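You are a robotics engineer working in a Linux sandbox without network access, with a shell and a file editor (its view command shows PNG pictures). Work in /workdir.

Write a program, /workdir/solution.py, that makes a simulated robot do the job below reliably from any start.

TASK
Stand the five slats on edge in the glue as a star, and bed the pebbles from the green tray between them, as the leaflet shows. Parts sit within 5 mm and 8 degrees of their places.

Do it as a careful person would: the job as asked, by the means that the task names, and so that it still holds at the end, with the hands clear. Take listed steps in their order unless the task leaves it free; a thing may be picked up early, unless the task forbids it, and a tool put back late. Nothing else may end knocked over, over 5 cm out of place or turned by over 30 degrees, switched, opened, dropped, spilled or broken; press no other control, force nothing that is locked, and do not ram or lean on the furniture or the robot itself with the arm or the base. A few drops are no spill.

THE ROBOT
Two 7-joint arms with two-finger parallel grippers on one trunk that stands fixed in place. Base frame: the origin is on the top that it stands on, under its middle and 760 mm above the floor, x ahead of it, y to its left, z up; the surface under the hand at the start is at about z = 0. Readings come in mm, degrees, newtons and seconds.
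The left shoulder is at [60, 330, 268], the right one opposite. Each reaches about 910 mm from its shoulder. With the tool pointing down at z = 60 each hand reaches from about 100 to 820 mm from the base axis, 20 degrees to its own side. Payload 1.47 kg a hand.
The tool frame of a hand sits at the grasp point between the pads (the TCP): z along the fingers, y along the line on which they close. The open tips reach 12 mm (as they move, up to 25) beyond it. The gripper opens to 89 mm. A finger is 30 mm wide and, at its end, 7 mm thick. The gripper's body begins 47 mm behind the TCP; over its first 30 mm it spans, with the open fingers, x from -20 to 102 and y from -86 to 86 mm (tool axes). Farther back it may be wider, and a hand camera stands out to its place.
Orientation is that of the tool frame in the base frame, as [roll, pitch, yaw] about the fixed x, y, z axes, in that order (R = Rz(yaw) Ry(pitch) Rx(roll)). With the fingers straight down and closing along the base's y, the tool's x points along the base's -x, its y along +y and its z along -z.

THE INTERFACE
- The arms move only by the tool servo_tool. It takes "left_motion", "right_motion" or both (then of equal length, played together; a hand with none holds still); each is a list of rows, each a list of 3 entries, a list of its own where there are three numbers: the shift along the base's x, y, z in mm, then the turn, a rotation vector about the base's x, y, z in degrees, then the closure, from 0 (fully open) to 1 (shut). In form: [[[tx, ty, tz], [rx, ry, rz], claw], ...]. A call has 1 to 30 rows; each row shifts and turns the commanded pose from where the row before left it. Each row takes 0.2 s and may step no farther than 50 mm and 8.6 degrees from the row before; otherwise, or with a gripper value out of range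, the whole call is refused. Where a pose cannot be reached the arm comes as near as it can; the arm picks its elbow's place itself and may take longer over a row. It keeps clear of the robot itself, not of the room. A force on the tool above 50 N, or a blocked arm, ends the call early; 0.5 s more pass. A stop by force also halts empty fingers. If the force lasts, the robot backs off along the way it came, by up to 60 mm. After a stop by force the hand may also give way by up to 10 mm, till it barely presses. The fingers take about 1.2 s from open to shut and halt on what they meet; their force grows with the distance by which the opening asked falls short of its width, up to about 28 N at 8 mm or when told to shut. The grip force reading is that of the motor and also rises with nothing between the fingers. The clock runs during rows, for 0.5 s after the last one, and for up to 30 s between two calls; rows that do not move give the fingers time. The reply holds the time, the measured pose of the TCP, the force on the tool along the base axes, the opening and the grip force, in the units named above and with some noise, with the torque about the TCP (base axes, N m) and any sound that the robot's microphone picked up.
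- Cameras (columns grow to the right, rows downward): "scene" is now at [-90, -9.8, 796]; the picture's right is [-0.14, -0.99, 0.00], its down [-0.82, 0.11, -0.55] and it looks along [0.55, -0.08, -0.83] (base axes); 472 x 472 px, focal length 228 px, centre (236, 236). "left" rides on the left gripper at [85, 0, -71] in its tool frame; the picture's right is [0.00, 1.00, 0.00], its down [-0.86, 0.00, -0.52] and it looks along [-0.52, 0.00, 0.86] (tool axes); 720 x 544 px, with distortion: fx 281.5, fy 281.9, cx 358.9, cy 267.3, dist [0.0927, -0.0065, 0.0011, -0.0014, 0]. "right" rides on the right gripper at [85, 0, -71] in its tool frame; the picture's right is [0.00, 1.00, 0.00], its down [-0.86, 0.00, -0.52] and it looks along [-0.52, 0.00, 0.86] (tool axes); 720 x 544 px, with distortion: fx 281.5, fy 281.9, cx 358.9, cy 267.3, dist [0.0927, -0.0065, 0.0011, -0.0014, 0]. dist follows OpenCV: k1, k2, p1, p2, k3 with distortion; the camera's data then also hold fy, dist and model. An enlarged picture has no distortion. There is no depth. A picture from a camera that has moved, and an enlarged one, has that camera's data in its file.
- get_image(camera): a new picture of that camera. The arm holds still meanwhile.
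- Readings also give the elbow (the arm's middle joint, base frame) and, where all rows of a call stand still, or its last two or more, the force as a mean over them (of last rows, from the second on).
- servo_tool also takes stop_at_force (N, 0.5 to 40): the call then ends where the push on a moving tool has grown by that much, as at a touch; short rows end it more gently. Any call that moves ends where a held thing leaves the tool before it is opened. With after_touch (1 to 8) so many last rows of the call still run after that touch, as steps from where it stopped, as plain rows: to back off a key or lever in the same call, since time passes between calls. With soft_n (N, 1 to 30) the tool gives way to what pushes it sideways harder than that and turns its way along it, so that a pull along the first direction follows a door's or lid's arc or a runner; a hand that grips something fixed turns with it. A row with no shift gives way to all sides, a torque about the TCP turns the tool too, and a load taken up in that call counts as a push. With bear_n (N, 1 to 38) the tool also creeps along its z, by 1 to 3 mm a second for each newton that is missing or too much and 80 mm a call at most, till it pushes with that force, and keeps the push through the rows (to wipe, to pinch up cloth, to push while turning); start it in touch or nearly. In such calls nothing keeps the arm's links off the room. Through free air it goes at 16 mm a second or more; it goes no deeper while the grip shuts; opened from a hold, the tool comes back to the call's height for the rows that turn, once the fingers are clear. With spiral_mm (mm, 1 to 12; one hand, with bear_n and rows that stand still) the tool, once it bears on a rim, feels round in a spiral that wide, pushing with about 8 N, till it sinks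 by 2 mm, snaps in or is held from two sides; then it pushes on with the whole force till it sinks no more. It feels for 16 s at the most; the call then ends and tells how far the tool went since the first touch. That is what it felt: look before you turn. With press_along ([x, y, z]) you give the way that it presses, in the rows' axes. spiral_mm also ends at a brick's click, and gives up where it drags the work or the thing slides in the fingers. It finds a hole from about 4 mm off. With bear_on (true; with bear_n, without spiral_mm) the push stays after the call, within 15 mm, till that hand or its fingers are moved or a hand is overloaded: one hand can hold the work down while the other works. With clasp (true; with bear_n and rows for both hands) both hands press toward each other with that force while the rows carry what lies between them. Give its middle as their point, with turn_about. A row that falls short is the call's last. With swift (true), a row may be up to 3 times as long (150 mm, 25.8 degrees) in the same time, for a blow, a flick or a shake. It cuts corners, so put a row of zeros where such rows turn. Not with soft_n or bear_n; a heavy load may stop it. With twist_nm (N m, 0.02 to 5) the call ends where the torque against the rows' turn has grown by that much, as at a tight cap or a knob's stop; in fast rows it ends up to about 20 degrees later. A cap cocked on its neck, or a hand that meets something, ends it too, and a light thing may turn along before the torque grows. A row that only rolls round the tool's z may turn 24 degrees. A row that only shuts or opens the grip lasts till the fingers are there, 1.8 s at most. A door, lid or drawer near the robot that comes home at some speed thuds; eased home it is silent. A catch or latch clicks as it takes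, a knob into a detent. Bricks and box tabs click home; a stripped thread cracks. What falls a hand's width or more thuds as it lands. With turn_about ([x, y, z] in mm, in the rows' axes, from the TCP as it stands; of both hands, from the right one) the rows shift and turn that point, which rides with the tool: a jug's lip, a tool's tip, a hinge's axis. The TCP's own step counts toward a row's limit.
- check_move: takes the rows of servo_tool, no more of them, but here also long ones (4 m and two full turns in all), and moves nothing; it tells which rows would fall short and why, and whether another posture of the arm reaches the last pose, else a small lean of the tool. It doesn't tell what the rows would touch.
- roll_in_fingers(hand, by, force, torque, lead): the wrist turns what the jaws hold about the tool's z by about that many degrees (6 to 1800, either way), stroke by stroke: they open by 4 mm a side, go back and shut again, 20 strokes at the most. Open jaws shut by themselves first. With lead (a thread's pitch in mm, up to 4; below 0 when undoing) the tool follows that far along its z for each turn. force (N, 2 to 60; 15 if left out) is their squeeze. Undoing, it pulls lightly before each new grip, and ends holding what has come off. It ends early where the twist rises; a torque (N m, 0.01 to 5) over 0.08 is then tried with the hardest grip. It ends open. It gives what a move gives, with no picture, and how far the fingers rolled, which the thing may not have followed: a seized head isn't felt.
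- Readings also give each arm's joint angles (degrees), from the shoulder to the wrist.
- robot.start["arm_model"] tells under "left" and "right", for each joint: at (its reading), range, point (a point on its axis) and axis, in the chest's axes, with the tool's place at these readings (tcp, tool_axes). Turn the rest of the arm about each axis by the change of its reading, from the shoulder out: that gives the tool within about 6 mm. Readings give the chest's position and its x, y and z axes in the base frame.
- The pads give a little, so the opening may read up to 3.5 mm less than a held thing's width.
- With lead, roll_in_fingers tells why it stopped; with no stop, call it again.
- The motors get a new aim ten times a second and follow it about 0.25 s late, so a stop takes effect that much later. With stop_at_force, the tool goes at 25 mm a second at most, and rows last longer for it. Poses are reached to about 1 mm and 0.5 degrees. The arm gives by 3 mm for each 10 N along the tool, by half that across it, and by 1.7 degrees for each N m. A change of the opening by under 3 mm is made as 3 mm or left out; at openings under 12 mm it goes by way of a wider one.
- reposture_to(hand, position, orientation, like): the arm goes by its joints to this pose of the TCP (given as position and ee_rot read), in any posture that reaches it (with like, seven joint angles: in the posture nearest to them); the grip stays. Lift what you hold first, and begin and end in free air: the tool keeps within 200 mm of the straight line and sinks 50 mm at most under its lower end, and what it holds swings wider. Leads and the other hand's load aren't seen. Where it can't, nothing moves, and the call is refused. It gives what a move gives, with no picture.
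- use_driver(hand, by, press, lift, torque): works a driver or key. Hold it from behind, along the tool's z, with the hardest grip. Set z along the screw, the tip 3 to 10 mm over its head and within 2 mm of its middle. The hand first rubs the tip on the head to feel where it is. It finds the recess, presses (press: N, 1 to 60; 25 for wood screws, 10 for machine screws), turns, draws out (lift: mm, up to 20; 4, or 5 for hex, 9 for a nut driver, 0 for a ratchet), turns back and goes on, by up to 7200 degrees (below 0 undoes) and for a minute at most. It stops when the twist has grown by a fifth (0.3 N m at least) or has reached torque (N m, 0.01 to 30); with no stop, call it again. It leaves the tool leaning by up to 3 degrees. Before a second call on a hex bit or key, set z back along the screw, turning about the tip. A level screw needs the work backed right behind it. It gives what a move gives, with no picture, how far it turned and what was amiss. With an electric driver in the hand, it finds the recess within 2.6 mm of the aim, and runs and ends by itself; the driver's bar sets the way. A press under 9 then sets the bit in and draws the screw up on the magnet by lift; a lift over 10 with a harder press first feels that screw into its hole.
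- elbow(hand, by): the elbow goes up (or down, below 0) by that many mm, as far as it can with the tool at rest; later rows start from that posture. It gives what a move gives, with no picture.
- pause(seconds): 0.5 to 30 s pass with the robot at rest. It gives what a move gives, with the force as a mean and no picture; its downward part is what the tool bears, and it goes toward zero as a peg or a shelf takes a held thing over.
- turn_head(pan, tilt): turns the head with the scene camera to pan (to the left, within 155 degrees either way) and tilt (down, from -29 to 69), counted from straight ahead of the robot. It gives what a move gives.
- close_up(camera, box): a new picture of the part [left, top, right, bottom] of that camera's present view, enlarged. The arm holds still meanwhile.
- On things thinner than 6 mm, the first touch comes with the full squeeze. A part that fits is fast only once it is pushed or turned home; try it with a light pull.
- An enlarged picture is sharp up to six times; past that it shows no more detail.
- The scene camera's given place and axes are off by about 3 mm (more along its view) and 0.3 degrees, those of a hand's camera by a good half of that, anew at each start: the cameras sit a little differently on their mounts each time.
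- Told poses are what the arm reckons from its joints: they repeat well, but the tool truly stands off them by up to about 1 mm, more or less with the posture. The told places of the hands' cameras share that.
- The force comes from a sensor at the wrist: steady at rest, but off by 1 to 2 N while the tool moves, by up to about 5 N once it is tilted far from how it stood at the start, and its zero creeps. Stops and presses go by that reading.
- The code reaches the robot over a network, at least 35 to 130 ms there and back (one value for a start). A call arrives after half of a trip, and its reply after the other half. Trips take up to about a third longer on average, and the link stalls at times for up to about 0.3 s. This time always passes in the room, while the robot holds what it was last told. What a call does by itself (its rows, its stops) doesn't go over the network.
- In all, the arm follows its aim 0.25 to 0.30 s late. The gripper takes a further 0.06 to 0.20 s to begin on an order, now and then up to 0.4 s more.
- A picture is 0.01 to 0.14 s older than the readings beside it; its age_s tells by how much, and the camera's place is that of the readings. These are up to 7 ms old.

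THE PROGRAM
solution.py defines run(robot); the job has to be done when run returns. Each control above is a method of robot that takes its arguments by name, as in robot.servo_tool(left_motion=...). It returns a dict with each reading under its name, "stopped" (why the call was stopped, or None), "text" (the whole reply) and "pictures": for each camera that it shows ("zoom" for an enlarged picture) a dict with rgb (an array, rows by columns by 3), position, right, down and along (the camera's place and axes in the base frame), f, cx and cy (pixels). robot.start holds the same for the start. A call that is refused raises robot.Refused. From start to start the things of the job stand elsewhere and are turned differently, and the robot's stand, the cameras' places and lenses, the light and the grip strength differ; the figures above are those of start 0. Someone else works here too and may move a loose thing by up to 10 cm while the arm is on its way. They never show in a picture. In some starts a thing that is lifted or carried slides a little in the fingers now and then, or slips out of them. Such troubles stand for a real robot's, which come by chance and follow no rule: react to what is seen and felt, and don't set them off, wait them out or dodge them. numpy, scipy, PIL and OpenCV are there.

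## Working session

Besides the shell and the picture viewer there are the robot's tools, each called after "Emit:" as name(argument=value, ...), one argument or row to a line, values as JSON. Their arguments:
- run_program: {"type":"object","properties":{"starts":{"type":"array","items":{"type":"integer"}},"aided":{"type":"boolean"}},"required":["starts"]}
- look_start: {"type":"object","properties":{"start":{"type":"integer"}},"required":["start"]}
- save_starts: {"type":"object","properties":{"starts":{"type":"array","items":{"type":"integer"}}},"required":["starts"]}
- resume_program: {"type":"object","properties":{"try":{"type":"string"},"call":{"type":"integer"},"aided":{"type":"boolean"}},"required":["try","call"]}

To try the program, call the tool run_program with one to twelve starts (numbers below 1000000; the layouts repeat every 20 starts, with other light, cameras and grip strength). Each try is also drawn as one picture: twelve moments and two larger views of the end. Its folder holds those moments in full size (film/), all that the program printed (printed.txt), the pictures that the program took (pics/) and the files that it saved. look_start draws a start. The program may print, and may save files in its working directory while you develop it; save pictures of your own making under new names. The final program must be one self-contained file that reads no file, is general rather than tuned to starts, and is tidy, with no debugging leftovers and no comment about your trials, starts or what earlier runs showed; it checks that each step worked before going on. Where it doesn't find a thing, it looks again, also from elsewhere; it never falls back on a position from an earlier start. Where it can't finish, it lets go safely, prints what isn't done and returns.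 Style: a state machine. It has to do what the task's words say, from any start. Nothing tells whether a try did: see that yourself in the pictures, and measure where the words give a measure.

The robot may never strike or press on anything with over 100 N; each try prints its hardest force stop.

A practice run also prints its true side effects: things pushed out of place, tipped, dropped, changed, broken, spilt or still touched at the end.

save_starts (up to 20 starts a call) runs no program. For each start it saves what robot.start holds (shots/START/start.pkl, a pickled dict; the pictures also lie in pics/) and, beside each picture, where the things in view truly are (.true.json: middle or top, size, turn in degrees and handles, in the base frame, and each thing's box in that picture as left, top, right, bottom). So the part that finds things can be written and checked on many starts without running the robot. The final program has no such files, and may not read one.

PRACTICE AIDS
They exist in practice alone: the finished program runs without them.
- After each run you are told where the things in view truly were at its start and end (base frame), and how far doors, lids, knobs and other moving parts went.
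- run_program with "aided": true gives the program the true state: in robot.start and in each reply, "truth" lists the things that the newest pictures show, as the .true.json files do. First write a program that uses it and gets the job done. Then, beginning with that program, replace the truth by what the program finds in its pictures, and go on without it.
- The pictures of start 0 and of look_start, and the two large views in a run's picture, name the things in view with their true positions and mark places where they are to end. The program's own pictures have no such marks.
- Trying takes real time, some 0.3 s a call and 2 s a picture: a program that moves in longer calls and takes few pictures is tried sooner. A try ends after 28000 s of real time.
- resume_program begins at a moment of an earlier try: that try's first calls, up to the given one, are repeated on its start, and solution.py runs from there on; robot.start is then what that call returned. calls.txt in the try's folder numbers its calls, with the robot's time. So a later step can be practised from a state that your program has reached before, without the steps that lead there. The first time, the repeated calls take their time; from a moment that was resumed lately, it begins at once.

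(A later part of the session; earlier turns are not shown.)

```bash
cd /workdir; ls; ls runs; ls runs/010_start2; cat runs/010_start2/log.txt | head -150
```

```text
an1.py
an10.py
an11.py
an2.py
an3.py
an4.py
an5.py
an6.py
an7.py
an8.py
an9.py
core.py
dev.py
geo.py
lib0.py
mk.sh
opt.py
pics
runs
shots
solution.py
start0
t1.py
tl.py
tmp
vis.py
002_start2
003_start2
004_start2
005_start2
006_start2
007_start2
008_start2
009_start0
009_start1
009_start11
009_start13
009_start19
009_start25
009_start6
009_start8
010_start2
calls.txt
film
film.png
log.txt
pics
printed.txt
solution.py
views.pkl
      mount left [-2.05, -0.15, 0.64] bias [-0.2, 1.1, -0.2]
7 t21 p3 prepare (5.0)
9 t23 p4 review (0.8) board [357.8, -46.52, 1.34] white [211.0, 209.0, 204.0] n 0
11 t27 p5 find (1.6) slat [393.2, 113.9, 31.5] 8.0 True of 5 [truth d [-1.2, 1.1] z 19.0 dyaw 1 tilt 0]
11 t27 p5 plan (0.0) grasp [0.0, 0.0, 0.0] w 8.0 10.0 6.0 cost 0.0 to [0.0, 0.0, 90.0] shift [0.0, 0.0] room 50.0
      sink to 43.3 False [392.3, 113.7, 43.3] off [0.9, -0.9, -0.8] F [-0.1, 0.0, 0.2] op 20.1
18 t42 p6 pick (0.1) [392.3, 113.7, 76.0, 31.6, 0.0] off [0.7, -0.1, -0.8] op 8.0 j7 -116.4 [392.3, 113.7, 31.6]
      register [0.06, 0.6, 0.28]
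21 t46 p7 carry (0.1) [357.9, -45.9, 76.0, 91.6, 0.0] off [0.5, -0.9, -0.9] op 8.0 j7 -41.8 
      sink to 46.6 False [357.9, -45.9, 46.6] off [0.6, -0.7, -0.7] F [0.2, -0.3, -0.1] op 8.0
      sink to 40.6 True [357.9, -45.9, 43.1] off [0.7, -0.8, 0.0] F [-0.1, 0.2, 0.8] op 8.0
26 t56 p7 set_down (0.0) [357.9, -45.9, 76.0, 91.6, 0.0] off [0.4, -0.5, -0.1] op 20.1 j7 -41.5 
28 t60 p8 review (1.5) board [358.03, -46.77, 1.38] white [226.0, 222.0, 218.0] n 1
       slat [0.0, 0.0, 90.0] err [0.7, 0.2, 0.0] 0.7 up True ex True [truth d [-0.7, 0.6] z 19.0 dyaw 1 tilt 0]
30 t64 p9 find (1.8) slat [372.8, 147.2, 31.2] 8.0 True of 4 [truth d [-0.8, 0.8] z 19.0 dyaw 1 tilt 0]
30 t64 p9 plan (0.0) grasp [0.0, 0.0, 0.0] w 8.0 10.0 6.0 cost 0.0 to [50.1, 37.6, 38.0] shift [1.7, 0.5] room 50.0
      sink to 43.3 False [372.4, 147.5, 43.3] off [1.7, -0.5, -0.7] F [-0.1, 0.2, 0.1] op 20.1
37 t80 p10 pick (0.1) [372.4, 147.5, 76.0, 31.4, 0.0] off [1.7, -0.2, -0.9] op 8.0 j7 -72.6 [372.4, 147.5, 31.4]
      register [-0.01, 0.48, 0.05]
40 t83 p11 carry (0.1) [408.9, -6.9, 76.0, 39.4, 0.0] off [1.6, -0.4, -1.1] op 8.0 j7 -57.1 
      sink to 46.6 False [408.9, -6.9, 46.6] off [1.5, -0.4, -0.9] F [-0.2, -0.1, -0.2] op 8.0
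      sink to 40.6 True [408.9, -6.9, 43.1] off [1.7, -0.7, 0.0] F [-0.4, 0.0, 0.6] op 8.0
45 t93 p11 set_down (0.0) [408.9, -6.9, 76.0, 39.4, 0.0] off [1.5, 0.6, 0.0] op 20.1 j7 -57.1 
49 t102 p13 review (2.4) board [357.52, -46.6, 1.3] white [236.0, 232.0, 227.0] n 3
       slat [50.1, 37.6, 38.0] err [2.5, -1.0, -0.4] 2.7 up True ex True [truth d [-0.2, 0.8] z 19.0 dyaw 0 tilt 0]
51 t106 p14 find (2.0) slat [352.2, 180.8, 31.7] 8.0 True of 3 [truth d [-0.2, 0.2] z 19.0 dyaw -1 tilt 0]
51 t106 p14 plan (0.0) grasp [0.0, 0.0, 180.0] w 8.0 10.0 6.0 cost 0.0 to [-50.1, 37.6, -38.0] shift [-1.7, 0.5] room 50.0
      sink to 43.3 False [352.7, 181.4, 43.3] off [2.3, 0.7, 0.2] F [-0.3, -0.2, 0.0] op 19.6
58 t119 p15 pick (0.1) [352.7, 181.4, 76.0, 211.3, 0.0] off [2.3, 1.1, -0.7] op 8.0 j7 92.9 [352.7, 181.4, 31.3]
      register [0.22, -0.1, 0.1]
61 t123 p16 carry (0.1) [305.0, -9.9, 76.0, 143.4, 0.0] off [2.1, 0.9, -0.7] op 8.0 j7 54.2 
      sink to 46.6 False [305.0, -9.9, 46.6] off [2.4, 0.4, -1.3] F [-0.4, 0.0, -0.1] op 8.0
      sink to 40.6 True [305.0, -9.9, 43.5] off [2.5, 0.8, 0.0] F [0.3, -0.2, 0.6] op 8.0
66 t132 p16 set_down (0.0) [305.0, -9.9, 76.0, 143.4, 0.0] off [2.1, 0.4, 0.2] op 20.1 j7 53.9 
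72 t139 p19 review (2.1) board [357.95, -46.98, 1.32] white [192.0, 190.0, 186.0] n 5
       slat [-50.1, 37.6, -38.0] err [-0.8, 3.1, 0.1] 3.2 up True ex True [truth d [-1.1, 0.5] z 19.0 dyaw -0 tilt 0]
74 t143 p20 find (1.2) slat [331.9, 215.7, 31.3] 8.0 True of 2 [truth d [-0.9, -0.7] z 19.0 dyaw -0 tilt 0]
74 t143 p20 plan (0.0) grasp [0.0, 0.0, 180.0] w 8.0 10.0 6.0 cost 0.0 to [50.1, -37.6, -38.0] shift [1.7, -0.5] room 50.0
      sink to 43.3 False [331.8, 215.4, 43.3] off [2.6, 1.1, -0.2] F [-0.2, 0.1, -0.2] op 19.6
81 t156 p21 pick (0.1) [331.8, 215.4, 76.0, 211.4, 0.0] off [2.8, 1.0, -0.2] op 8.0 j7 100.2 [331.8, 215.4, 31.4]
      register [-0.08, 1.18, 0.07]
84 t161 p22 carry (0.1) [410.6, -82.6, 76.0, 143.4, 0.0] off [2.4, 1.4, -0.6] op 8.0 j7 51.5 
      sink to 46.6 True [410.6, -82.6, 64.3] off [3.2, 0.6, 0.0] F [-0.2, -0.1, 0.7] op 8.0
85 t163 p22 set_down (0.0) [410.6, -82.6, 64.3, 143.4, 0.0] off [3.2, 0.6, 0.0] op 8.0 j7 51.7 
!! SET_DOWN: the slat part came to rest 20.7 mm off the height meant
      sink to 46.3 False [331.8, 215.4, 46.3] off [2.5, 1.0, -0.5] F [-0.1, -0.2, -0.3] op 8.0
      sink to 40.3 True [331.8, 215.4, 43.0] off [2.5, 0.7, 0.0] F [0.0, 0.0, 0.0] op 8.0
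92 t176 p22 recover (0.0) [331.8, 215.4, 76.0, 211.4, 0.0] off [2.9, 1.1, 0.3] op 20.1 j7 99.5 
94 t180 p23 review (1.9) board [357.74, -46.69, 1.35] white [210.0, 207.0, 203.0] n 4
96 t184 p24 find (1.8) slat [332.3, 214.7, 31.0] 8.0 True of 2 [truth d [-1.3, 0.3] z 19.0 dyaw 0 tilt 0]
96 t184 p24 plan (0.0) grasp [0.0, 0.0, 180.0] w 8.0 10.0 6.0 cost 0.0 to [50.1, -37.6, -38.0] shift [1.7, -0.5] room 50.0
      sink to 43.3 False [331.7, 214.5, 43.3] off [2.0, 1.2, -0.6] F [-0.1, 0.0, -0.2] op 20.1
103 t197 p25 pick (0.1) [331.7, 214.5, 76.0, 211.3, 0.0] off [2.2, 1.2, -0.6] op 8.0 j7 101.4 [331.7, 214.5, 31.3]
      register [0.18, 0.7, -0.19]
106 t202 p26 carry (0.1) [410.5, -83.0, 76.0, 143.2, 0.0] off [2.4, 0.9, -1.0] op 8.0 j7 52.4 
      sink to 46.6 True [410.5, -83.0, 63.9] off [2.5, 0.6, 0.0] F [-0.6, -0.2, 0.5] op 8.0
107 t204 p26 set_down (0.0) [410.5, -83.0, 63.9, 143.2, 0.0] off [2.5, 0.6, 0.0] op 8.0 j7 52.6 
!! SET_DOWN: the slat part came to rest 20.3 mm off the height meant
      sink to 46.3 False [331.7, 214.5, 46.3] off [2.0, 1.3, -0.1] F [-0.3, 0.1, -0.2] op 8.0
      sink to 40.3 True [331.7, 214.5, 42.9] off [2.5, 1.2, 0.0] F [0.0, 0.0, 0.1] op 8.0
114 t218 p26 recover (0.0) [331.7, 214.5, 76.0, 211.3, 0.0] off [2.2, 1.5, 0.0] op 20.1 j7 100.7 
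120 t226 p29 review (2.2) board [357.33, -46.73, 1.32] white [209.0, 206.0, 203.0] n 5
122 t230 p30 find (1.5) slat [331.0, 213.5, 31.1] 8.0 True of 2 [truth d [0.0, 0.5] z 19.0 dyaw -0 tilt 0]
122 t230 p30 plan (0.0) grasp [0.0, 0.0, 180.0] w 8.0 10.0 6.0 cost 0.0 to [50.1, -37.6, -38.0] shift [1.7, -0.5] room 50.0
      sink to 43.3 False [332.1, 213.9, 43.3] off [2.1, 0.9, -0.4] F [0.0, -0.1, 0.0] op 20.4
129 t243 p31 pick (0.1) [332.1, 213.9, 76.0, 211.2, 0.0] off [2.5, 0.6, -0.6] op 8.0 j7 101.6 [332.1, 213.9, 31.2]
      register [0.14, 1.02, -0.16]
132 t248 p32 carry (0.1) [410.0, -82.7, 76.0, 143.2, 0.0] off [2.5, 0.5, -0.8] op 8.0 j7 52.4 
      sink to 46.6 True [410.0, -82.7, 64.2] off [1.9, 0.0, 0.0] F [-0.1, 0.1, 0.5] op 8.0
133 t250 p32 set_down (0.0) [410.0, -82.7, 64.2, 143.2, 0.0] off [1.9, 0.0, 0.0] op 8.0 j7 52.2 
!! SET_DOWN: the slat part came to rest 20.6 mm off the height meant
      sink to 46.3 True [332.1, 213.9, 47.9] off [2.3, -0.1, 0.0] F [-0.1, 0.0, 0.3] op 8.0
139 t261 p32 recover (0.0) [332.1, 213.9, 76.0, 211.2, 0.0] off [2.1, 0.4, -0.7] op 20.1 j7 100.8 
143 t269 p34 review (2.0) board [356.92, -46.43, 1.34] white [218.0, 215.0, 211.0] n 5
145 t272 p35 find (1.6) slat [324.8, 224.4, 31.0] 8.0 False of 2 [truth d [0.2, 0.6] z 15.0 dyaw 0 tilt 110]
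145 t272 p35 plan (0.0) grasp [0.0, 0.0, 180.0] w 8.0 10.0 3.0 cost 1.0 to [50.1, -37.6, -38.0] shift [1.7, -0.5] room 50.0
147 t277 p36 pick (0.1) [324.8, 224.4, 76.0, 211.0, 0.0] off [1.6, 0.2, -0.5] op 13.6 j7 100.5 [324.8, 224.4, 31.0]
!! PICK: the slat part is no longer where it was
147 t277 p36 recover (0.0) [324.8, 224.4, 76.0, 211.0, 0.0] off [1.6, 0.2, -0.5] op 13.6 j7 100.5 
151 t283 p38 review (1.2) board [356.73, -46.79, 1.34] white [206.0, 203.0, 199.0] n 5
153 t287 p39 find (1.0) slat [324.7, 224.7, 31.0] 8.0 False of 2 [truth d [0.3, 0.3] z 15.0 dyaw -0 tilt 110]
153 t287 p39 plan (0.0) grasp [0.0, 0.0, 180.0] w 8.0 10.0 3.0 cost 1.0 to [50.1, -37.6, -38.0] shift [1.7, -0.5] room 50.0
155 t291 p40 pick (0.1) [324.7, 224.7, 76.0, 211.0, 0.0] off [1.7, 0.1, 0.1] op 13.6 j7 100.7 [324.7, 224.7, 31.0]
!! PICK: the slat part is no longer where it was
155 t291 p40 recover (0.0) [324.7, 224.7, 76.0, 211.0, 0.0] off [1.7, 0.1, 0.1] op 13.6 j7 100.7 
157 t294 p41 review (1.7) board [357.04, -46.61, 1.33] white [206.0, 203.0, 199.0] n 4
159 t299 p42 find (1.5) slat [324.8, 224.8, 31.0] 8.0 False of 2 [truth d [0.2, 0.2] z 15.0 dyaw 0 tilt 110]
159 t299 p42 plan (0.0) grasp [0.0, 0.0, 180.0] w 8.0 10.0 3.0 cost 1.0 to [50.1, -37.6, -38.0] shift [1.7, -0.5] room 50.0
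161 t303 p43 pick (0.1) [324.8, 224.8, 76.0, 211.0, 0.0] off [1.8, 0.6, -0.6] op 13.9 j7 102.2 [324.8, 224.8, 31.0]
!! PICK: the slat part is no longer where it was
161 t303 p43 recover (0.0) [324.8, 224.8, 76.0, 211.0, 0.0] off [1.8, 0.6, -0.6] op 13.9 j7 102.2 
167 t311 p46 review (1.7) board [356.66, -46.83, 1.35] white [206.0, 204.0, 200.0] n 5
169 t315 p47 find (1.7) slat [324.8, 224.7, 31.0] 8.0 False of 2 [truth d [0.2, 0.3] z 15.0 dyaw 0 tilt 110]
169 t315 p47 plan (0.0) grasp [0.0, 0.0, 180.0] w 8.0 10.0 3.0 cost 1.0 to [50.1, -37.6, -38.0] shift [1.7, -0.5] room 50.0
171 t320 p48 pick (0.1) [324.8, 224.7, 76.0, 211.0, 0.0] off [1.9, 0.0, -0.1] op 13.6 j7 103.1 [324.8, 224.7, 31.0]
!! PICK: the slat part is no longer where it was
171 t320 p48 recover (0.0) [324.8, 224.7, 76.0, 211.0, 0.0] off [1.9, 0.0, -0.1] op 13.6 j7 103.1 
177 t328 p51 review (2.5) board [356.76, -46.59, 1.39] white [200.0, 198.0, 194.0] n 5
179 t332 p52 find (1.6) slat [324.8, 224.6, 31.0] 8.0 False of 2 [truth d [0.2, 0.4] z 15.0 dyaw 0 tilt 110]
179 t332 p52 plan (0.0) grasp [0.0, 0.0, 180.0] w 8.0 10.0 3.0 cost 1.0 to [50.1, -37.6, -38.0] shift [1.7, -0.5] room 50.0
181 t337 p53 pick (0.1) [324.8, 224.6, 76.0, 211.0, 0.0] off [1.5, 1.1, 0.0] op 13.6 j7 103.3 [324.8, 224.6, 31.0]
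!! PICK: the slat part is no longer where it was
181 t337 p53 recover (0.0) [324.8, 224.6, 76.0, 211.0, 0.0] off [1.5, 1.1, 0.0] op 13.6 j7 103.3 
185 t344 p55 review (1.6) board [356.72, -46.56, 1.38] white [220.0, 217.0, 213.0] n 4
187 t347 p56 find (1.2) slat [324.8, 224.8, 31.0] 8.0 False of 2 [truth d [0.2, 0.2] z 15.0 dyaw 0 tilt 110]
187 t347 p56 plan (0.0) grasp [0.0, 0.0, 180.0] w 8.0 10.0 3.0 cost 1.0 to [50.1, -37.6, -38.0] shift [1.7, -0.5] room 50.0
189 t352 p57 pick (0.1) [324.8, 224.8, 76.0, 211.0, 0.0] off [1.6, 0.7, 0.0] op 13.6 j7 104.2 [324.8, 224.8, 31.0]
!! PICK: the slat part is no longer where it was
189 t352 p57 recover (0.0) [324.8, 224.8, 76.0, 211.0, 0.0] off [1.6, 0.7, 0.0] op 13.6 j7 104.2 
193 t359 p59 review (1.9) board [356.76, -46.55, 1.34] white [195.0, 193.0, 189.0] n 4
195 t363 p60 find (1.1) slat [324.7, 224.7, 31.1] 8.0 False of 2 [truth d [0.3, 0.3] z 15.0 dyaw -0 tilt 110]
195 t363 p60 plan (0.0) grasp [0.0, 0.0, 180.0] w 8.0 10.0 3.0 cost 1.0 to [50.1, -37.6, -38.0] shift [1.7, -0.5] room 50.0
197 t367 p61 pick (0.1) [324.7, 224.7, 76.0, 211.1, 0.0] off [1.5, 0.4, 0.2] op 13.6 j7 104.6 [324.7, 224.7, 31.1]
!! PICK: the slat part is no longer where it was
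197 t367 p61 recover (0.0) [324.7, 224.7, 76.0, 211.1, 0.0] off [1.5, 0.4, 0.2] op 13.6 j7 104.6 
201 t374 p63 review (2.4) board [356.82, -46.41, 1.34] white [192.0, 190.0, 186.0] n 4
203 t378 p64 find (1.6) slat [324.8, 224.6, 31.1] 8.0 False of 2 [truth d [0.2, 0.4] z 15.0 dyaw -0 tilt 110]
203 t378 p64 plan (0.0) grasp [0.0, 0.0, 180.0] w 8.0 10.0 3.0 cost 1.0 to [50.1, -37.6, -38.0] shift [1.7, -0.5] room 50.0
205 t382 p65 pick (0.1) [324.8, 224.6, 76.0, 211.1, 0.0] off [0.5, 1.4, 0.1] op 13.9 j7 104.9 [324.8, 224.6, 31.1]
!! PICK: the slat part is no longer where it was
205 t382 p65 recover (0.0) [324.8, 224.6, 76.0, 211.1, 0.0] off [0.5, 1.4, 0.1] op 13.9 j7 104.9 
207 t386 p66 review (1.8) board [356.73, -46.56, 1.34] white [225.0, 223.0, 218.0] n 3
209 t390 p67 find (1.5) slat [324.9, 224.7, 31.1] 8.0 False of 2 [truth d [0.1, 0.3] z 15.0 dyaw -0 tilt 110]
209 t390 p67 plan (0.0) grasp [0.0, 0.0, 180.0] w 8.0 10.0 3.0 cost 1.0 to [50.1, -37.6, -38.0] shift [1.7, -0.5] room 50.0
211 t395 p68 pick (0.1) [324.9, 224.7, 76.0, 211.1, 0.0] off [0.3, 1.5, 0.3] op 13.6 j7 105.7 [324.9, 224.7, 31.1]
!! PICK: the slat part is no longer where it was
211 t395 p68 recover (0.0) [324.9, 224.7, 76.0, 211.1, 0.0] off [0.3, 1.5, 0.3] op 13.6 j7 105.7 
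215 t402 p70 review (1.7) board [356.74, -46.55, 1.32] white [206.0, 203.0, 199.0] n 4
217 t406 p71 find (0.9) slat [324.7, 224.8, 31.0] 8.0 False of 2 [truth d [0.3, 0.2] z 15.0 dyaw -0 tilt 110]
217 t406 p71 plan (0.0) grasp [0.0, 0.0, 180.0] w 8.0 10.0 3.0 cost 1.0 to [50.1, -37.6, -38.0] shift [1.7, -0.5] room 50.0
219 t410 p72 pick (0.0) [324.7, 224.8, 76.0, 211.0, 0.0] off [-0.1, 0.6, 0.3] op 13.6 j7 106.2 [324.7, 224.8, 31.0]
!! PICK: the slat part is no longer where it was
219 t410 p72 recover (0.0) [324.7, 224.8, 76.0, 211.0, 0.0] off [-0.1, 0.6, 0.3] op 13.6 j7 106.2 
225 t418 p75 review (2.3) board [356.86, -46.65, 1.32] white [200.0, 197.0, 194.0] n 5
227 t422 p76 find (1.7) slat [324.8, 224.7, 31.0] 8.0 False of 2 [truth d [0.2, 0.3] z 15.0 dyaw -0 tilt 110]
227 t422 p76 plan (0.0) grasp [0.0, 0.0, 180.0] w 8.0 10.0 3.0 cost 1.0 to [50.1, -37.6, -38.0] shift [1.7, -0.5] room 50.0
229 t427 p77 pick (0.1) [324.8, 224.7, 76.0, 211.0, 0.0] off [-0.5, 1.7, 0.3] op 13.6 j7 106.7 [324.8, 224.7, 31.0]
!! PICK: the slat part is no longer where it was
229 t427 p77 recover (0.0) [324.8, 224.7, 76.0, 211.0, 0.0] off [-0.5, 1.7, 0.3] op 13.6 j7 106.7 
231 t430 p78 review (1.8) board [356.83, -46.43, 1.33] white [209.0, 207.0, 203.0] n 3
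233 t435 p79 find (1.5) slat [324.9, 224.7, 30.9] 8.0 False of 2 [truth d [0.1, 0.3] z 15.0 dyaw 0 tilt 110]
233 t435 p79 plan (0.0) grasp [0.0, 0.0, 180.0] w 8.0 10.0 3.0 cost 1.0 to [50.1, -37.6, -38.0] shift [1.7, -0.5] room 50.0
235 t439 p80 pick (0.0) [324.9, 224.7, 76.0, 210.9, 0.0] off [-1.1, 1.4, 0.6] op 13.6 j7 107.5 [324.9, 224.7, 30.9]
!! PICK: the slat part is no longer where it was
235 t439 p80 recover (0.0) [324.9, 224.7, 76.0, 210.9, 0.0] off [-1.1, 1.4, 0.6] op 13.6 j7 107.5 
239 t446 p82 review (1.5) board [356.75, -46.39, 1.4] white [213.0, 210.0, 206.0] n 4
241 t449 p83 find (1.1) slat [324.5, 224.6, 31.0] 8.0 False of 2 [truth d [0.5, 0.4] z 15.0 dyaw -0 tilt 110]
241 t449 p83 plan (0.0) grasp [0.0, 0.0, 180.0] w 8.0 10.0 3.0 cost 1.0 to [50.1, -37.6, -38.0] shift [1.7, -0.5] room 50.0
243 t454 p84 pick (0.1) [324.5, 224.6, 76.0, 211.0, 0.0] off [-1.3, 0.6, 0.0] op 13.6 j7 108.0 [324.5, 224.6, 31.0]
!! PICK: the slat part is no longer where it was
```

```bash
cd /workdir; wc -l core.py dev.py; sed -n 1,420p core.py
```

```text
 1062 core.py
   79 dev.py
 1141 total
"""Pebble star: stands five slats on edge in the glue and beds fourteen pebbles between them.

The left hand sets the slats, the right hand the pebbles, in the leaflet's order. Lengths are in
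mm and angles in degrees. A plane pose is (x, y, yaw); a hand's pose is (x, y, z, yaw, tilt).
"""
from dataclasses import dataclass, replace
from enum import Enum, auto

import cv2
import numpy as np
from scipy import ndimage
from scipy.spatial.transform import Rotation

# ---------------------------------------------------------------- the things

GLUE_Z, RACK_Z, TRAY_Z, TABLE_Z = 8.3, 8.0, 4.0, 0.0
BOARD_EDGES = (95.0, 74.5, 96.7, 75.2)  # the glue's edges from the board's middle: +x, +y, -x, -y
SLAT_LENGTH, SLAT_THICKNESS, SLAT_HEIGHT = 110.0, 8.0, 21.3
TRAY_HALF, TRAY_WALL = np.array([89.0, 131.0]), 5.0

ANGLES = np.arange(0.0, 360.0, 2.0)
PEBBLE_HEIGHT = {"red": 18.0, "tan": 17.0, "black": 16.0, "grey": 15.0}
PEBBLE_COLOUR = {"red": (0.45, 0.25, 0.21), "tan": (0.70, 0.66, 0.53),
                 "black": (0.19, 0.19, 0.19), "grey": (0.41, 0.44, 0.46)}
PEBBLE_SHAPE = {  # the outline from above: harmonics of its radius
    "red": (12.96, 0, .95 + .48j, -.67j, .06 + .16j, .15 - .22j, .03 + .05j, .05 - .02j),
    "tan": (13.05, 0, 1.25 + .26j, -.42 + .04j, .03 - .06j, -.01 - .04j, .06 + .10j, -.02 + .03j),
    "black": (11.52, 0, 1.35 - .03j, -.36 + .37j, .20 + .09j, -.03 + .01j, -.01 - .04j, -.03 + .02j),
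    "grey": (11.03, 0, .29 - .27j, .24 - .01j, .02 - .02j, -.08 - .01j, -.08 - .03j, -.03 + .05j)}

QUARTERS = ((1, 1), (-1, 1), (1, -1), (-1, -1))
LEAFLET = (  # its steps in order: the kind of part and its poses on the board
    ("slat", [(0.0, 0.0, 90.0)]),
    ("slat", [(50.1 * a, 37.6 * b, 38.0 * a * b) for a, b in QUARTERS]),
    ("red", [(42.6, 0.0, 0.0), (-42.6, 0.0, 0.0)]),
    ("tan", [(75.2 * a, 19.8 * b, -90 - 20.0 * a * b) for a, b in QUARTERS]),
    ("black", [(20.3 * a, 42.6 * b, -90 - 14.5 * a * b) for a, b in QUARTERS]),
    ("grey", [(45.5 * a, 60.8 * b, -90 - 54.5 * a * b) for a, b in QUARTERS]))
SLAT_EASE = np.array([1.7, 0.5])  # the diagonals keep this much farther from the middle
GOOD, ALLOWED = (3.6, 5.0), (4.7, 7.5)  # how far a part may be off its place, and turned

# ---------------------------------------------------------------- the robot

DOWN = np.diag([-1.0, 1.0, -1.0])
MOUNT = np.array([85.0, 0.0, -70.7])  # a hand's camera in the tool frame
MOUNT_AXES = np.array([[0, 1, 0], [-0.8563, 0, -0.5165], [-0.5165, 0, 0.8563]])
TIPS_IN_CAMERA = np.array([0.0, 18.46, 109.3])
FULL_OPENING, TIP_REACH = 88.9, 25.3
PAD_HALF, PLATE_HALF, PLATE_THICKNESS, BAR_HALF, BAR_THICKNESS = 15.0, 15.5, 7.0, 9.0, 13.3
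HAND_CORNERS = np.array([(x, y * s) for x, y in ((-102, 45), (20, 45), (9, 70), (-9, 70)) for s in (1, -1)], float)
BACK_LIMIT = 585.0  # the leaflet and the heater stand behind this x
CARRY_Z = 76.0
LOOK_YAW = 180.0


# ---------------------------------------------------------------- geometry

def heading(deg):
    a = np.radians(deg)
    return np.stack([np.cos(a), np.sin(a)], -1)


def turned(points, deg):
    p = np.asarray(points, float)
    c, s = np.cos(np.radians(deg)), np.sin(np.radians(deg))
    return np.stack([c * p[..., 0] - s * p[..., 1], s * p[..., 0] + c * p[..., 1]], -1)


def wrap(deg, period=360.0):
    return (deg + period / 2) % period - period / 2


def to_world(frame, points):
    return frame[..., :2] + turned(points, frame[..., 2])


def to_frame(frame, points):
    return turned(np.asarray(points) - frame[:2], -frame[2])


def compose(frame, pose):
    return np.append(to_world(frame, pose[:2]), frame[2] + pose[2])


def relative(frame, pose):
    return np.append(to_frame(frame, pose[:2]), pose[2] - frame[2])


def apart(a, b):
    return float(np.hypot(a[0] - b[0], a[1] - b[1]))


def at_height(points, z):
    p = np.asarray(points, float)
    return np.concatenate([p, np.broadcast_to(z, p.shape[:-1])[..., None]], -1)


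def grid(centre, half, step, yaw=0.0):
    a, b = (np.arange(-int(h / step), int(h / step) + 1) * step for h in half)
    return np.asarray(centre)[:2] + turned(np.stack(np.meshgrid(a, b, indexing="ij"), -1), yaw)


def box_distance(points, half):
    """Distance to a rectangle round the origin, below zero inside it."""
    d = np.abs(points) - half
    return np.linalg.norm(np.maximum(d, 0), axis=-1) + np.minimum(d.max(-1), 0)


def peak(values):
    """Where the values are highest along the last axis, between samples."""
    i = np.clip(np.argmax(values, -1), 1, values.shape[-1] - 2)[..., None]
    a, b, c = (np.take_along_axis(values, i + k, -1)[..., 0] for k in (-1, 0, 1))
    return i[..., 0] + np.clip((a - c) / np.minimum(2 * (a - 2 * b + c), -1e-9), -1, 1)


def radii_of(harmonics, angles=ANGLES):
    return np.real(np.exp(1j * np.radians(angles)[..., None] * np.arange(len(harmonics))) @ np.array(harmonics))


@dataclass(eq=False)
class Part:
    kind: str
    pose: np.ndarray
    floor: float  # the height of what it rests on
    radii: np.ndarray = None  # a pebble's outline at ANGLES, in its own frame
    upright: bool = True  # a slat on edge, a pebble with its top side up
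    exact: bool = False  # its turn has been measured

    @property
    def half(self):
        return np.array([SLAT_LENGTH, SLAT_THICKNESS if self.upright else SLAT_HEIGHT]) / 2

    @property
    def height(self):
        return PEBBLE_HEIGHT.get(self.kind, SLAT_HEIGHT if self.upright else SLAT_THICKNESS)

    def distance(self, points):
        p = to_frame(self.pose, points)
        if self.kind == "slat":
            return box_distance(p, self.half)
        angle = np.degrees(np.arctan2(p[..., 1], p[..., 0]))
        return np.linalg.norm(p, axis=-1) - self.radii[np.rint(angle / 2).astype(int) % len(ANGLES)]

    def error(self, pose):
        """How far it is from this pose, and how far turned."""
        return apart(self.pose, pose), abs(wrap(self.pose[2] - pose[2], 180 if self.kind == "slat" else 360))


@dataclass(eq=False)
class Place:
    step: int
    kind: str
    pose: np.ndarray  # on the board
    part: Part = None  # what lies there now
    tries: int = 0

    def done(self, board, limits):
        return (self.part is not None and self.part.upright
                and np.all(np.array(self.part.error(compose(board, self.pose))) <= limits))


# ---------------------------------------------------------------- seeing

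class View:
    """A picture, in units of the glue's white, and the camera that took it."""

    def __init__(self, picture, position, white):
        self.image = picture["rgb"].astype(np.float32) / np.float32(white)
        self.position = np.array(position, float)
        self.axes = np.array([picture[k] for k in ("right", "down", "along")], float)
        self.focal = np.array([picture["f"], picture.get("fy", picture["f"])], float)
        self.centre = np.array([picture["cx"], picture["cy"]], float)
        self.dist = picture.get("dist")

    def slopes(self, points):
        q = (np.asarray(points, float) - self.position) @ self.axes.T
        return q[..., :2] / np.maximum(q[..., 2:], 1.0)

    def pixels(self, points):
        x, y = np.moveaxis(self.slopes(points), -1, 0)
        if self.dist is not None:
            k1, k2, p1, p2, k3 = self.dist
            r = np.minimum(x * x + y * y, 4.0)
            g = 1 + k1 * r + k2 * r ** 2 + k3 * r ** 3
            x, y = (x * g + 2 * p1 * x * y + p2 * (r + 2 * x * x),
                    y * g + p1 * (r + 2 * y * y) + 2 * p2 * x * y)
        return np.stack([x, y], -1) * self.focal + self.centre

    def at(self, pixels):
        uv = pixels.reshape(-1, pixels.shape[-2], 2).astype(np.float32)
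        found = cv2.remap(self.image, uv, None, cv2.INTER_LINEAR, borderMode=cv2.BORDER_REPLICATE)
        return found.reshape(pixels.shape[:-1] + (3,))

    def colours(self, points):
        return self.at(self.pixels(points))

    def sees(self, points):
        """Which points lie in the picture, and not where the fingers may hide them."""
        uv, (x, y) = self.pixels(points), np.moveaxis(self.slopes(points), -1, 0)
        inside = ((uv >= 0) & (uv <= np.array(self.image.shape[1::-1]) - 1)).all(-1)
        return inside & (y < np.clip(0.6 * np.abs(x) - 0.25, 0.12, 0.7))


def tints(colours):
    """Brightness and two tints; a shadow changes the first and hardly the others."""
    r, g, b = np.moveaxis(np.asarray(colours, np.float32), -1, 0)
    level = (r + g + b) / 3 + 0.06
    return np.stack([np.log(level), (r - b) / level, (g - (r + b) / 2) / level], -1)


def brightness(colours):
    return np.log(colours.mean(-1) + 0.06)


def brown(colours):
    """1 on the rack's brown, 0 on other colours."""
    r, g, b = np.moveaxis(colours, -1, 0)
    return np.clip(np.minimum(0.6 * (r - g), g - b) / ((r + g + b) / 3 + 0.04) / 0.12 - 0.17, 0, 1)


def paint(colours):
    """1 on the slats' paint, 0 on the rack and on light things."""
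    return (1 - brown(colours)) * np.clip((0.45 - np.minimum(colours[..., 1], colours[..., 2] + 0.1)) / 0.15, 0, 1)


def likeness(colours, kind):
    """1 where the colour is that of such a pebble, 0 where it is far from it."""
    spread = (0.45, 0.3, 0.14) if kind == "red" else (0.45, 0.12, 0.09)
    return np.exp(-(((tints(colours) - tints(PEBBLE_COLOUR[kind])) / spread) ** 2).sum(-1) ** 2)


def fingertips(view):
    """The middle between the open fingertips, in the camera's axes."""
    offsets = np.linspace(-0.05, 0.05, 201)

    def edge(x, y, way):
        points = np.stack([x, y], -1)[:, None] + offsets[:, None] * np.array(way)
        shade = view.at(points * view.focal + view.centre).mean((0, 2))
        return np.interp(peak(ndimage.gaussian_filter1d(shade, 3, order=1)), np.arange(len(offsets)), offsets)

    tips = []
    for side in (-1, 1):
        x, y = side * 0.425, 0.168
        down = np.linspace(0.025, 0.08, 24)
        for _ in range(3):
            x -= side * edge(x - side * 0.3 * down, y + down, (-side, 0))
            y -= edge(x + side * np.linspace(0.028, 0.05, 12), np.full(12, y), (0, -1))
        tips.append((x, y))
    tips = np.array(tips)
    return np.append(tips.mean(0), 1.0) * 92.0 / (tips[1, 0] - tips[0, 0])


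def box_edges(reaches, top, bottom, camera, counts):
    """Rows (x, y, normal x, normal y, inner z, outer z) round a box as this camera sees it."""
    rows = []
    for k, reach in enumerate(reaches):
        normal, along = heading(90.0 * k), heading(90.0 * k + 90)
        spread = np.linspace(-1, 1, counts[k % 2]) * (0.9 * reaches[(k + 1) % 4] - 1)
        outer = bottom if camera @ normal > reach else top
        rows += [(*(reach * normal + t * along), *normal, top, outer) for t in spread]
    return np.array(rows)


def board_edges():
    return box_edges(BOARD_EDGES, GLUE_Z, GLUE_Z, np.zeros(2), (30, 36))


def slat_edges(slat, view):
    return box_edges(np.tile(slat.half, 2), slat.floor + slat.height, slat.floor,
                     to_frame(slat.pose, view.position[:2]), (7, 20))


def edge_contrast(view, edges, measure, poses, width):
    """By how much the measure falls outward over each edge point, for each pose."""
    frames = np.asarray(poses)[..., None, :]
    inner, outer = (measure(view.colours(at_height(to_world(frames, edges[:, :2] + side * width * edges[:, 2:4]), z)))
                    for side, z in ((-1, edges[:, 4]), (1, edges[:, 5])))
    return inner - outer


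def fit_edges(view, edges, measure, full, pose, reach, turn):
    """The pose near this one at which the edges fit best, and how well each point does."""
    cube = np.stack(np.meshgrid(*[np.linspace(-1, 1, 5)] * 3, indexing="ij"), -1).reshape(-1, 3)
    span = np.array([reach, reach, turn], float)
    while span[0] > 0.15:
        poses = pose + cube * span
        fits = np.tanh(edge_contrast(view, edges, measure, poses, max(0.55, span[0] / 2.5)) / full).mean(-1)
        pose = poses[fits >= fits.max() - 0.004].mean(0)
        span /= 1.8
    return pose, np.tanh(edge_contrast(view, edges, measure, pose, 1.2) / full)


def fit_board(view, pose, reach=6.0):
    """The board's pose near this one, or None."""
    edges = board_edges()
    pose, fits = fit_edges(view, edges, brightness, 0.15, pose, reach, reach / 2)
    sides = [fits[edges[:, 2:4] @ heading(90.0 * k) > 0.5].mean() for k in range(4)]
    return pose if min(sides) > 0.12 and np.mean(sides) > 0.35 else None


def find_board(view, centre, half):
    """The likeliest pose of the board: four edges that are lighter within than without."""
    best, step = (-1.0, None), 2.0
    reach = np.hypot(*half) + 125
    for yaw in np.arange(-60.0, 61.0, 2.5):
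        points = grid(centre, (reach, reach), step, yaw)
        shade = brightness(view.colours(at_height(points, GLUE_Z)))
        sides = []
        for axis, (across, along) in enumerate(((95, 75), (75, 95))):
            rise = np.tanh(ndimage.gaussian_filter1d(shade, 0.8, axis, order=1) / 0.03)
            rise = ndimage.uniform_filter1d(rise, int(2 * along / step) - 4, 1 - axis)
            sides += [np.roll(side * rise, side * round(across / step), axis) for side in (1, -1)]
        fit = (np.min(sides, 0) + np.mean(sides, 0)) * (box_distance(points - centre, half) < 0)
        if fit.max() > best[0]:
            best = fit.max(), np.append(points.reshape(-1, 2)[fit.argmax()], yaw)
    return best[1]


def register(view, board, slats):
    """The board's pose as this close view has it, by its edges and its slats, or None."""
    edges = [board_edges()]
    for slat in slats:
        own, pose = slat_edges(slat, view), relative(board, slat.pose)
        edges.append(np.column_stack([to_world(pose, own[:, :2]), -turned(own[:, 2:4], pose[2]), own[:, 5], own[:, 4]]))
    edges = np.vstack(edges)
    edges = edges[view.sees(at_height(to_world(board, edges[:, :2]), edges[:, 4]))]
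    if len(edges) < 20:
        return board
    pose, fits = fit_edges(view, edges, brightness, 0.3, board, 3.0, 0.6)
    return pose if fits.mean() > 0.25 and apart(pose, board) < 4 else None


def fit_slat(view, pose, floor, attitudes=(True, False), reach=6.0):
    """The slat near this pose, on edge or flat, whichever fits better, or None."""
    best = (0.5, None)
    for upright in attitudes:
        slat = Part("slat", pose, floor, upright=upright, exact=True)
        edges = slat_edges(slat, view)
        slat.pose, fits = fit_edges(view, edges, paint, 1.0, pose, reach, reach * 0.7)
        ends = np.abs(edges[:, 2]) > 0.5
        fit = min(fits[~ends].mean(), 1.5 * fits[ends].mean()) + 0.3 * fits[ends].mean()
        if fit > best[0]:
            best = fit, slat
    return best[1]


def find_slats(view, centre, half, floor_at):
    """The slats in this region."""
    step = 2.0
    points = grid(centre, np.add(half, 60), step)
    lifted = at_height(points, GLUE_Z + SLAT_HEIGHT - 4)
    painted = (paint(view.colours(lifted)) * view.sees(lifted)).astype(np.float32)
    cell = grid((0, 0), (60, 60), step)
    yaws = np.arange(0.0, 180.0, 3.0)
    fits = []
    for yaw in yaws:
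        u, v = np.abs(np.moveaxis(turned(cell, -yaw), -1, 0))
        middle, flanks = ((u < 52) & (np.abs(v - shift) < 3.5) for shift in (0, 17))
        fits.append(cv2.filter2D(painted, -1, middle / middle.sum() - flanks / flanks.sum()))
    fits = np.array(fits) * (box_distance(points - centre[:2], half) < 0)
    best, turn = fits.max(0), yaws[fits.argmax(0)]
    slats = []
    for _ in range(12):
        i = np.unravel_index(best.argmax(), best.shape)
        if best[i] < 0.4:
            break
        pose = np.append(points[i], turn[i])
        slat = fit_slat(view, pose, floor_at(view, pose))
        if slat is not None and all(other.distance(slat.pose[:2]) > 0 for other in slats):
            slats.append(slat)
        best[(slat or Part("slat", pose, 0.0)).distance(points) < 5] = 0
    return slats


def find_tray(view, centre, half):
    """The pose of the green tray, or None."""
    points = grid(centre, half, 1.5)
    shades = tints(ndimage.gaussian_filter(view.colours(at_height(points, 12.0)), (1, 1, 0)))
    labels, count = ndimage.label(ndimage.binary_opening(shades[..., 2] > 0.13, iterations=2))
    if not count:
        return None
    patch = points[labels == 1 + np.argmax(np.bincount(labels.ravel())[1:])]
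    middle, size, yaw = cv2.minAreaRect(patch.astype(np.float32))
    if size[0] > size[1]:
        size, yaw = size[::-1], yaw + 90
    return np.append(middle, wrap(yaw, 180)) if np.abs(np.array(size) - 2 * TRAY_HALF).max() < 14 else None


def trace_pebble(view, kind, centre, floor):
    """The pebble near this point, with its outline as this view shows it, or None."""
    centre, z, step = np.array(centre[:2], float), floor + PEBBLE_HEIGHT[kind] / 2, 0.1
    radii = np.arange(5.0, 19.0, step)
    waves = np.exp(1j * np.radians(ANGLES)[:, None] * np.arange(8))
    basis = np.hstack([waves.real, -waves.imag[:, 1:]])
    blur = max(0.2, 0.9 * np.linalg.norm(view.position - (*centre, z)) / view.focal[0]) / step
    for _ in range(2):
        colours = view.colours(at_height(centre + heading(ANGLES)[:, None] * radii[:, None], z))
        change = ndimage.gaussian_filter(tints(colours) * np.float32([1, 2.5, 2.5]), (1.5, blur, 0), (0, 1, 0),
                                         mode=("wrap", "nearest", "nearest"))
        strength = np.linalg.norm(change, axis=-1) * blur
        like = ndimage.gaussian_filter(likeness(colours, kind), (3, 6), mode=("wrap", "nearest"))
        gain = np.tanh(strength / 0.12) * (1 - ndimage.shift(like, (0, -14), order=0, mode="nearest"))
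        path = best_ring(gain)
        near = np.abs(np.arange(len(radii)) - path[:, None]) <= 3
        found = radii[0] + step * peak(np.where(near, strength, 0))
        weights = np.ones(len(ANGLES))
        for _ in range(6):
            terms = np.linalg.lstsq(basis * weights[:, None], found * weights, rcond=None)[0]
            misses = found - basis @ terms
            weights = 1 / np.hypot(1, misses / 0.1)
        centre = centre + (terms[1], -terms[8])
    terms[[1, 8]] = 0
    outline = basis @ terms
    sound = (gain[np.arange(len(ANGLES)), path].mean() > 0.25 and np.median(np.abs(misses)) < 0.15
             and abs(outline.mean() - PEBBLE_SHAPE[kind][0]) < 2.0 and np.ptp(outline) < 8)
    return Part(kind, np.append(centre, 0.0), floor, outline) if sound else None


def best_ring(gain):
    """The smooth closed path through a polar picture that gathers the most gain."""
```

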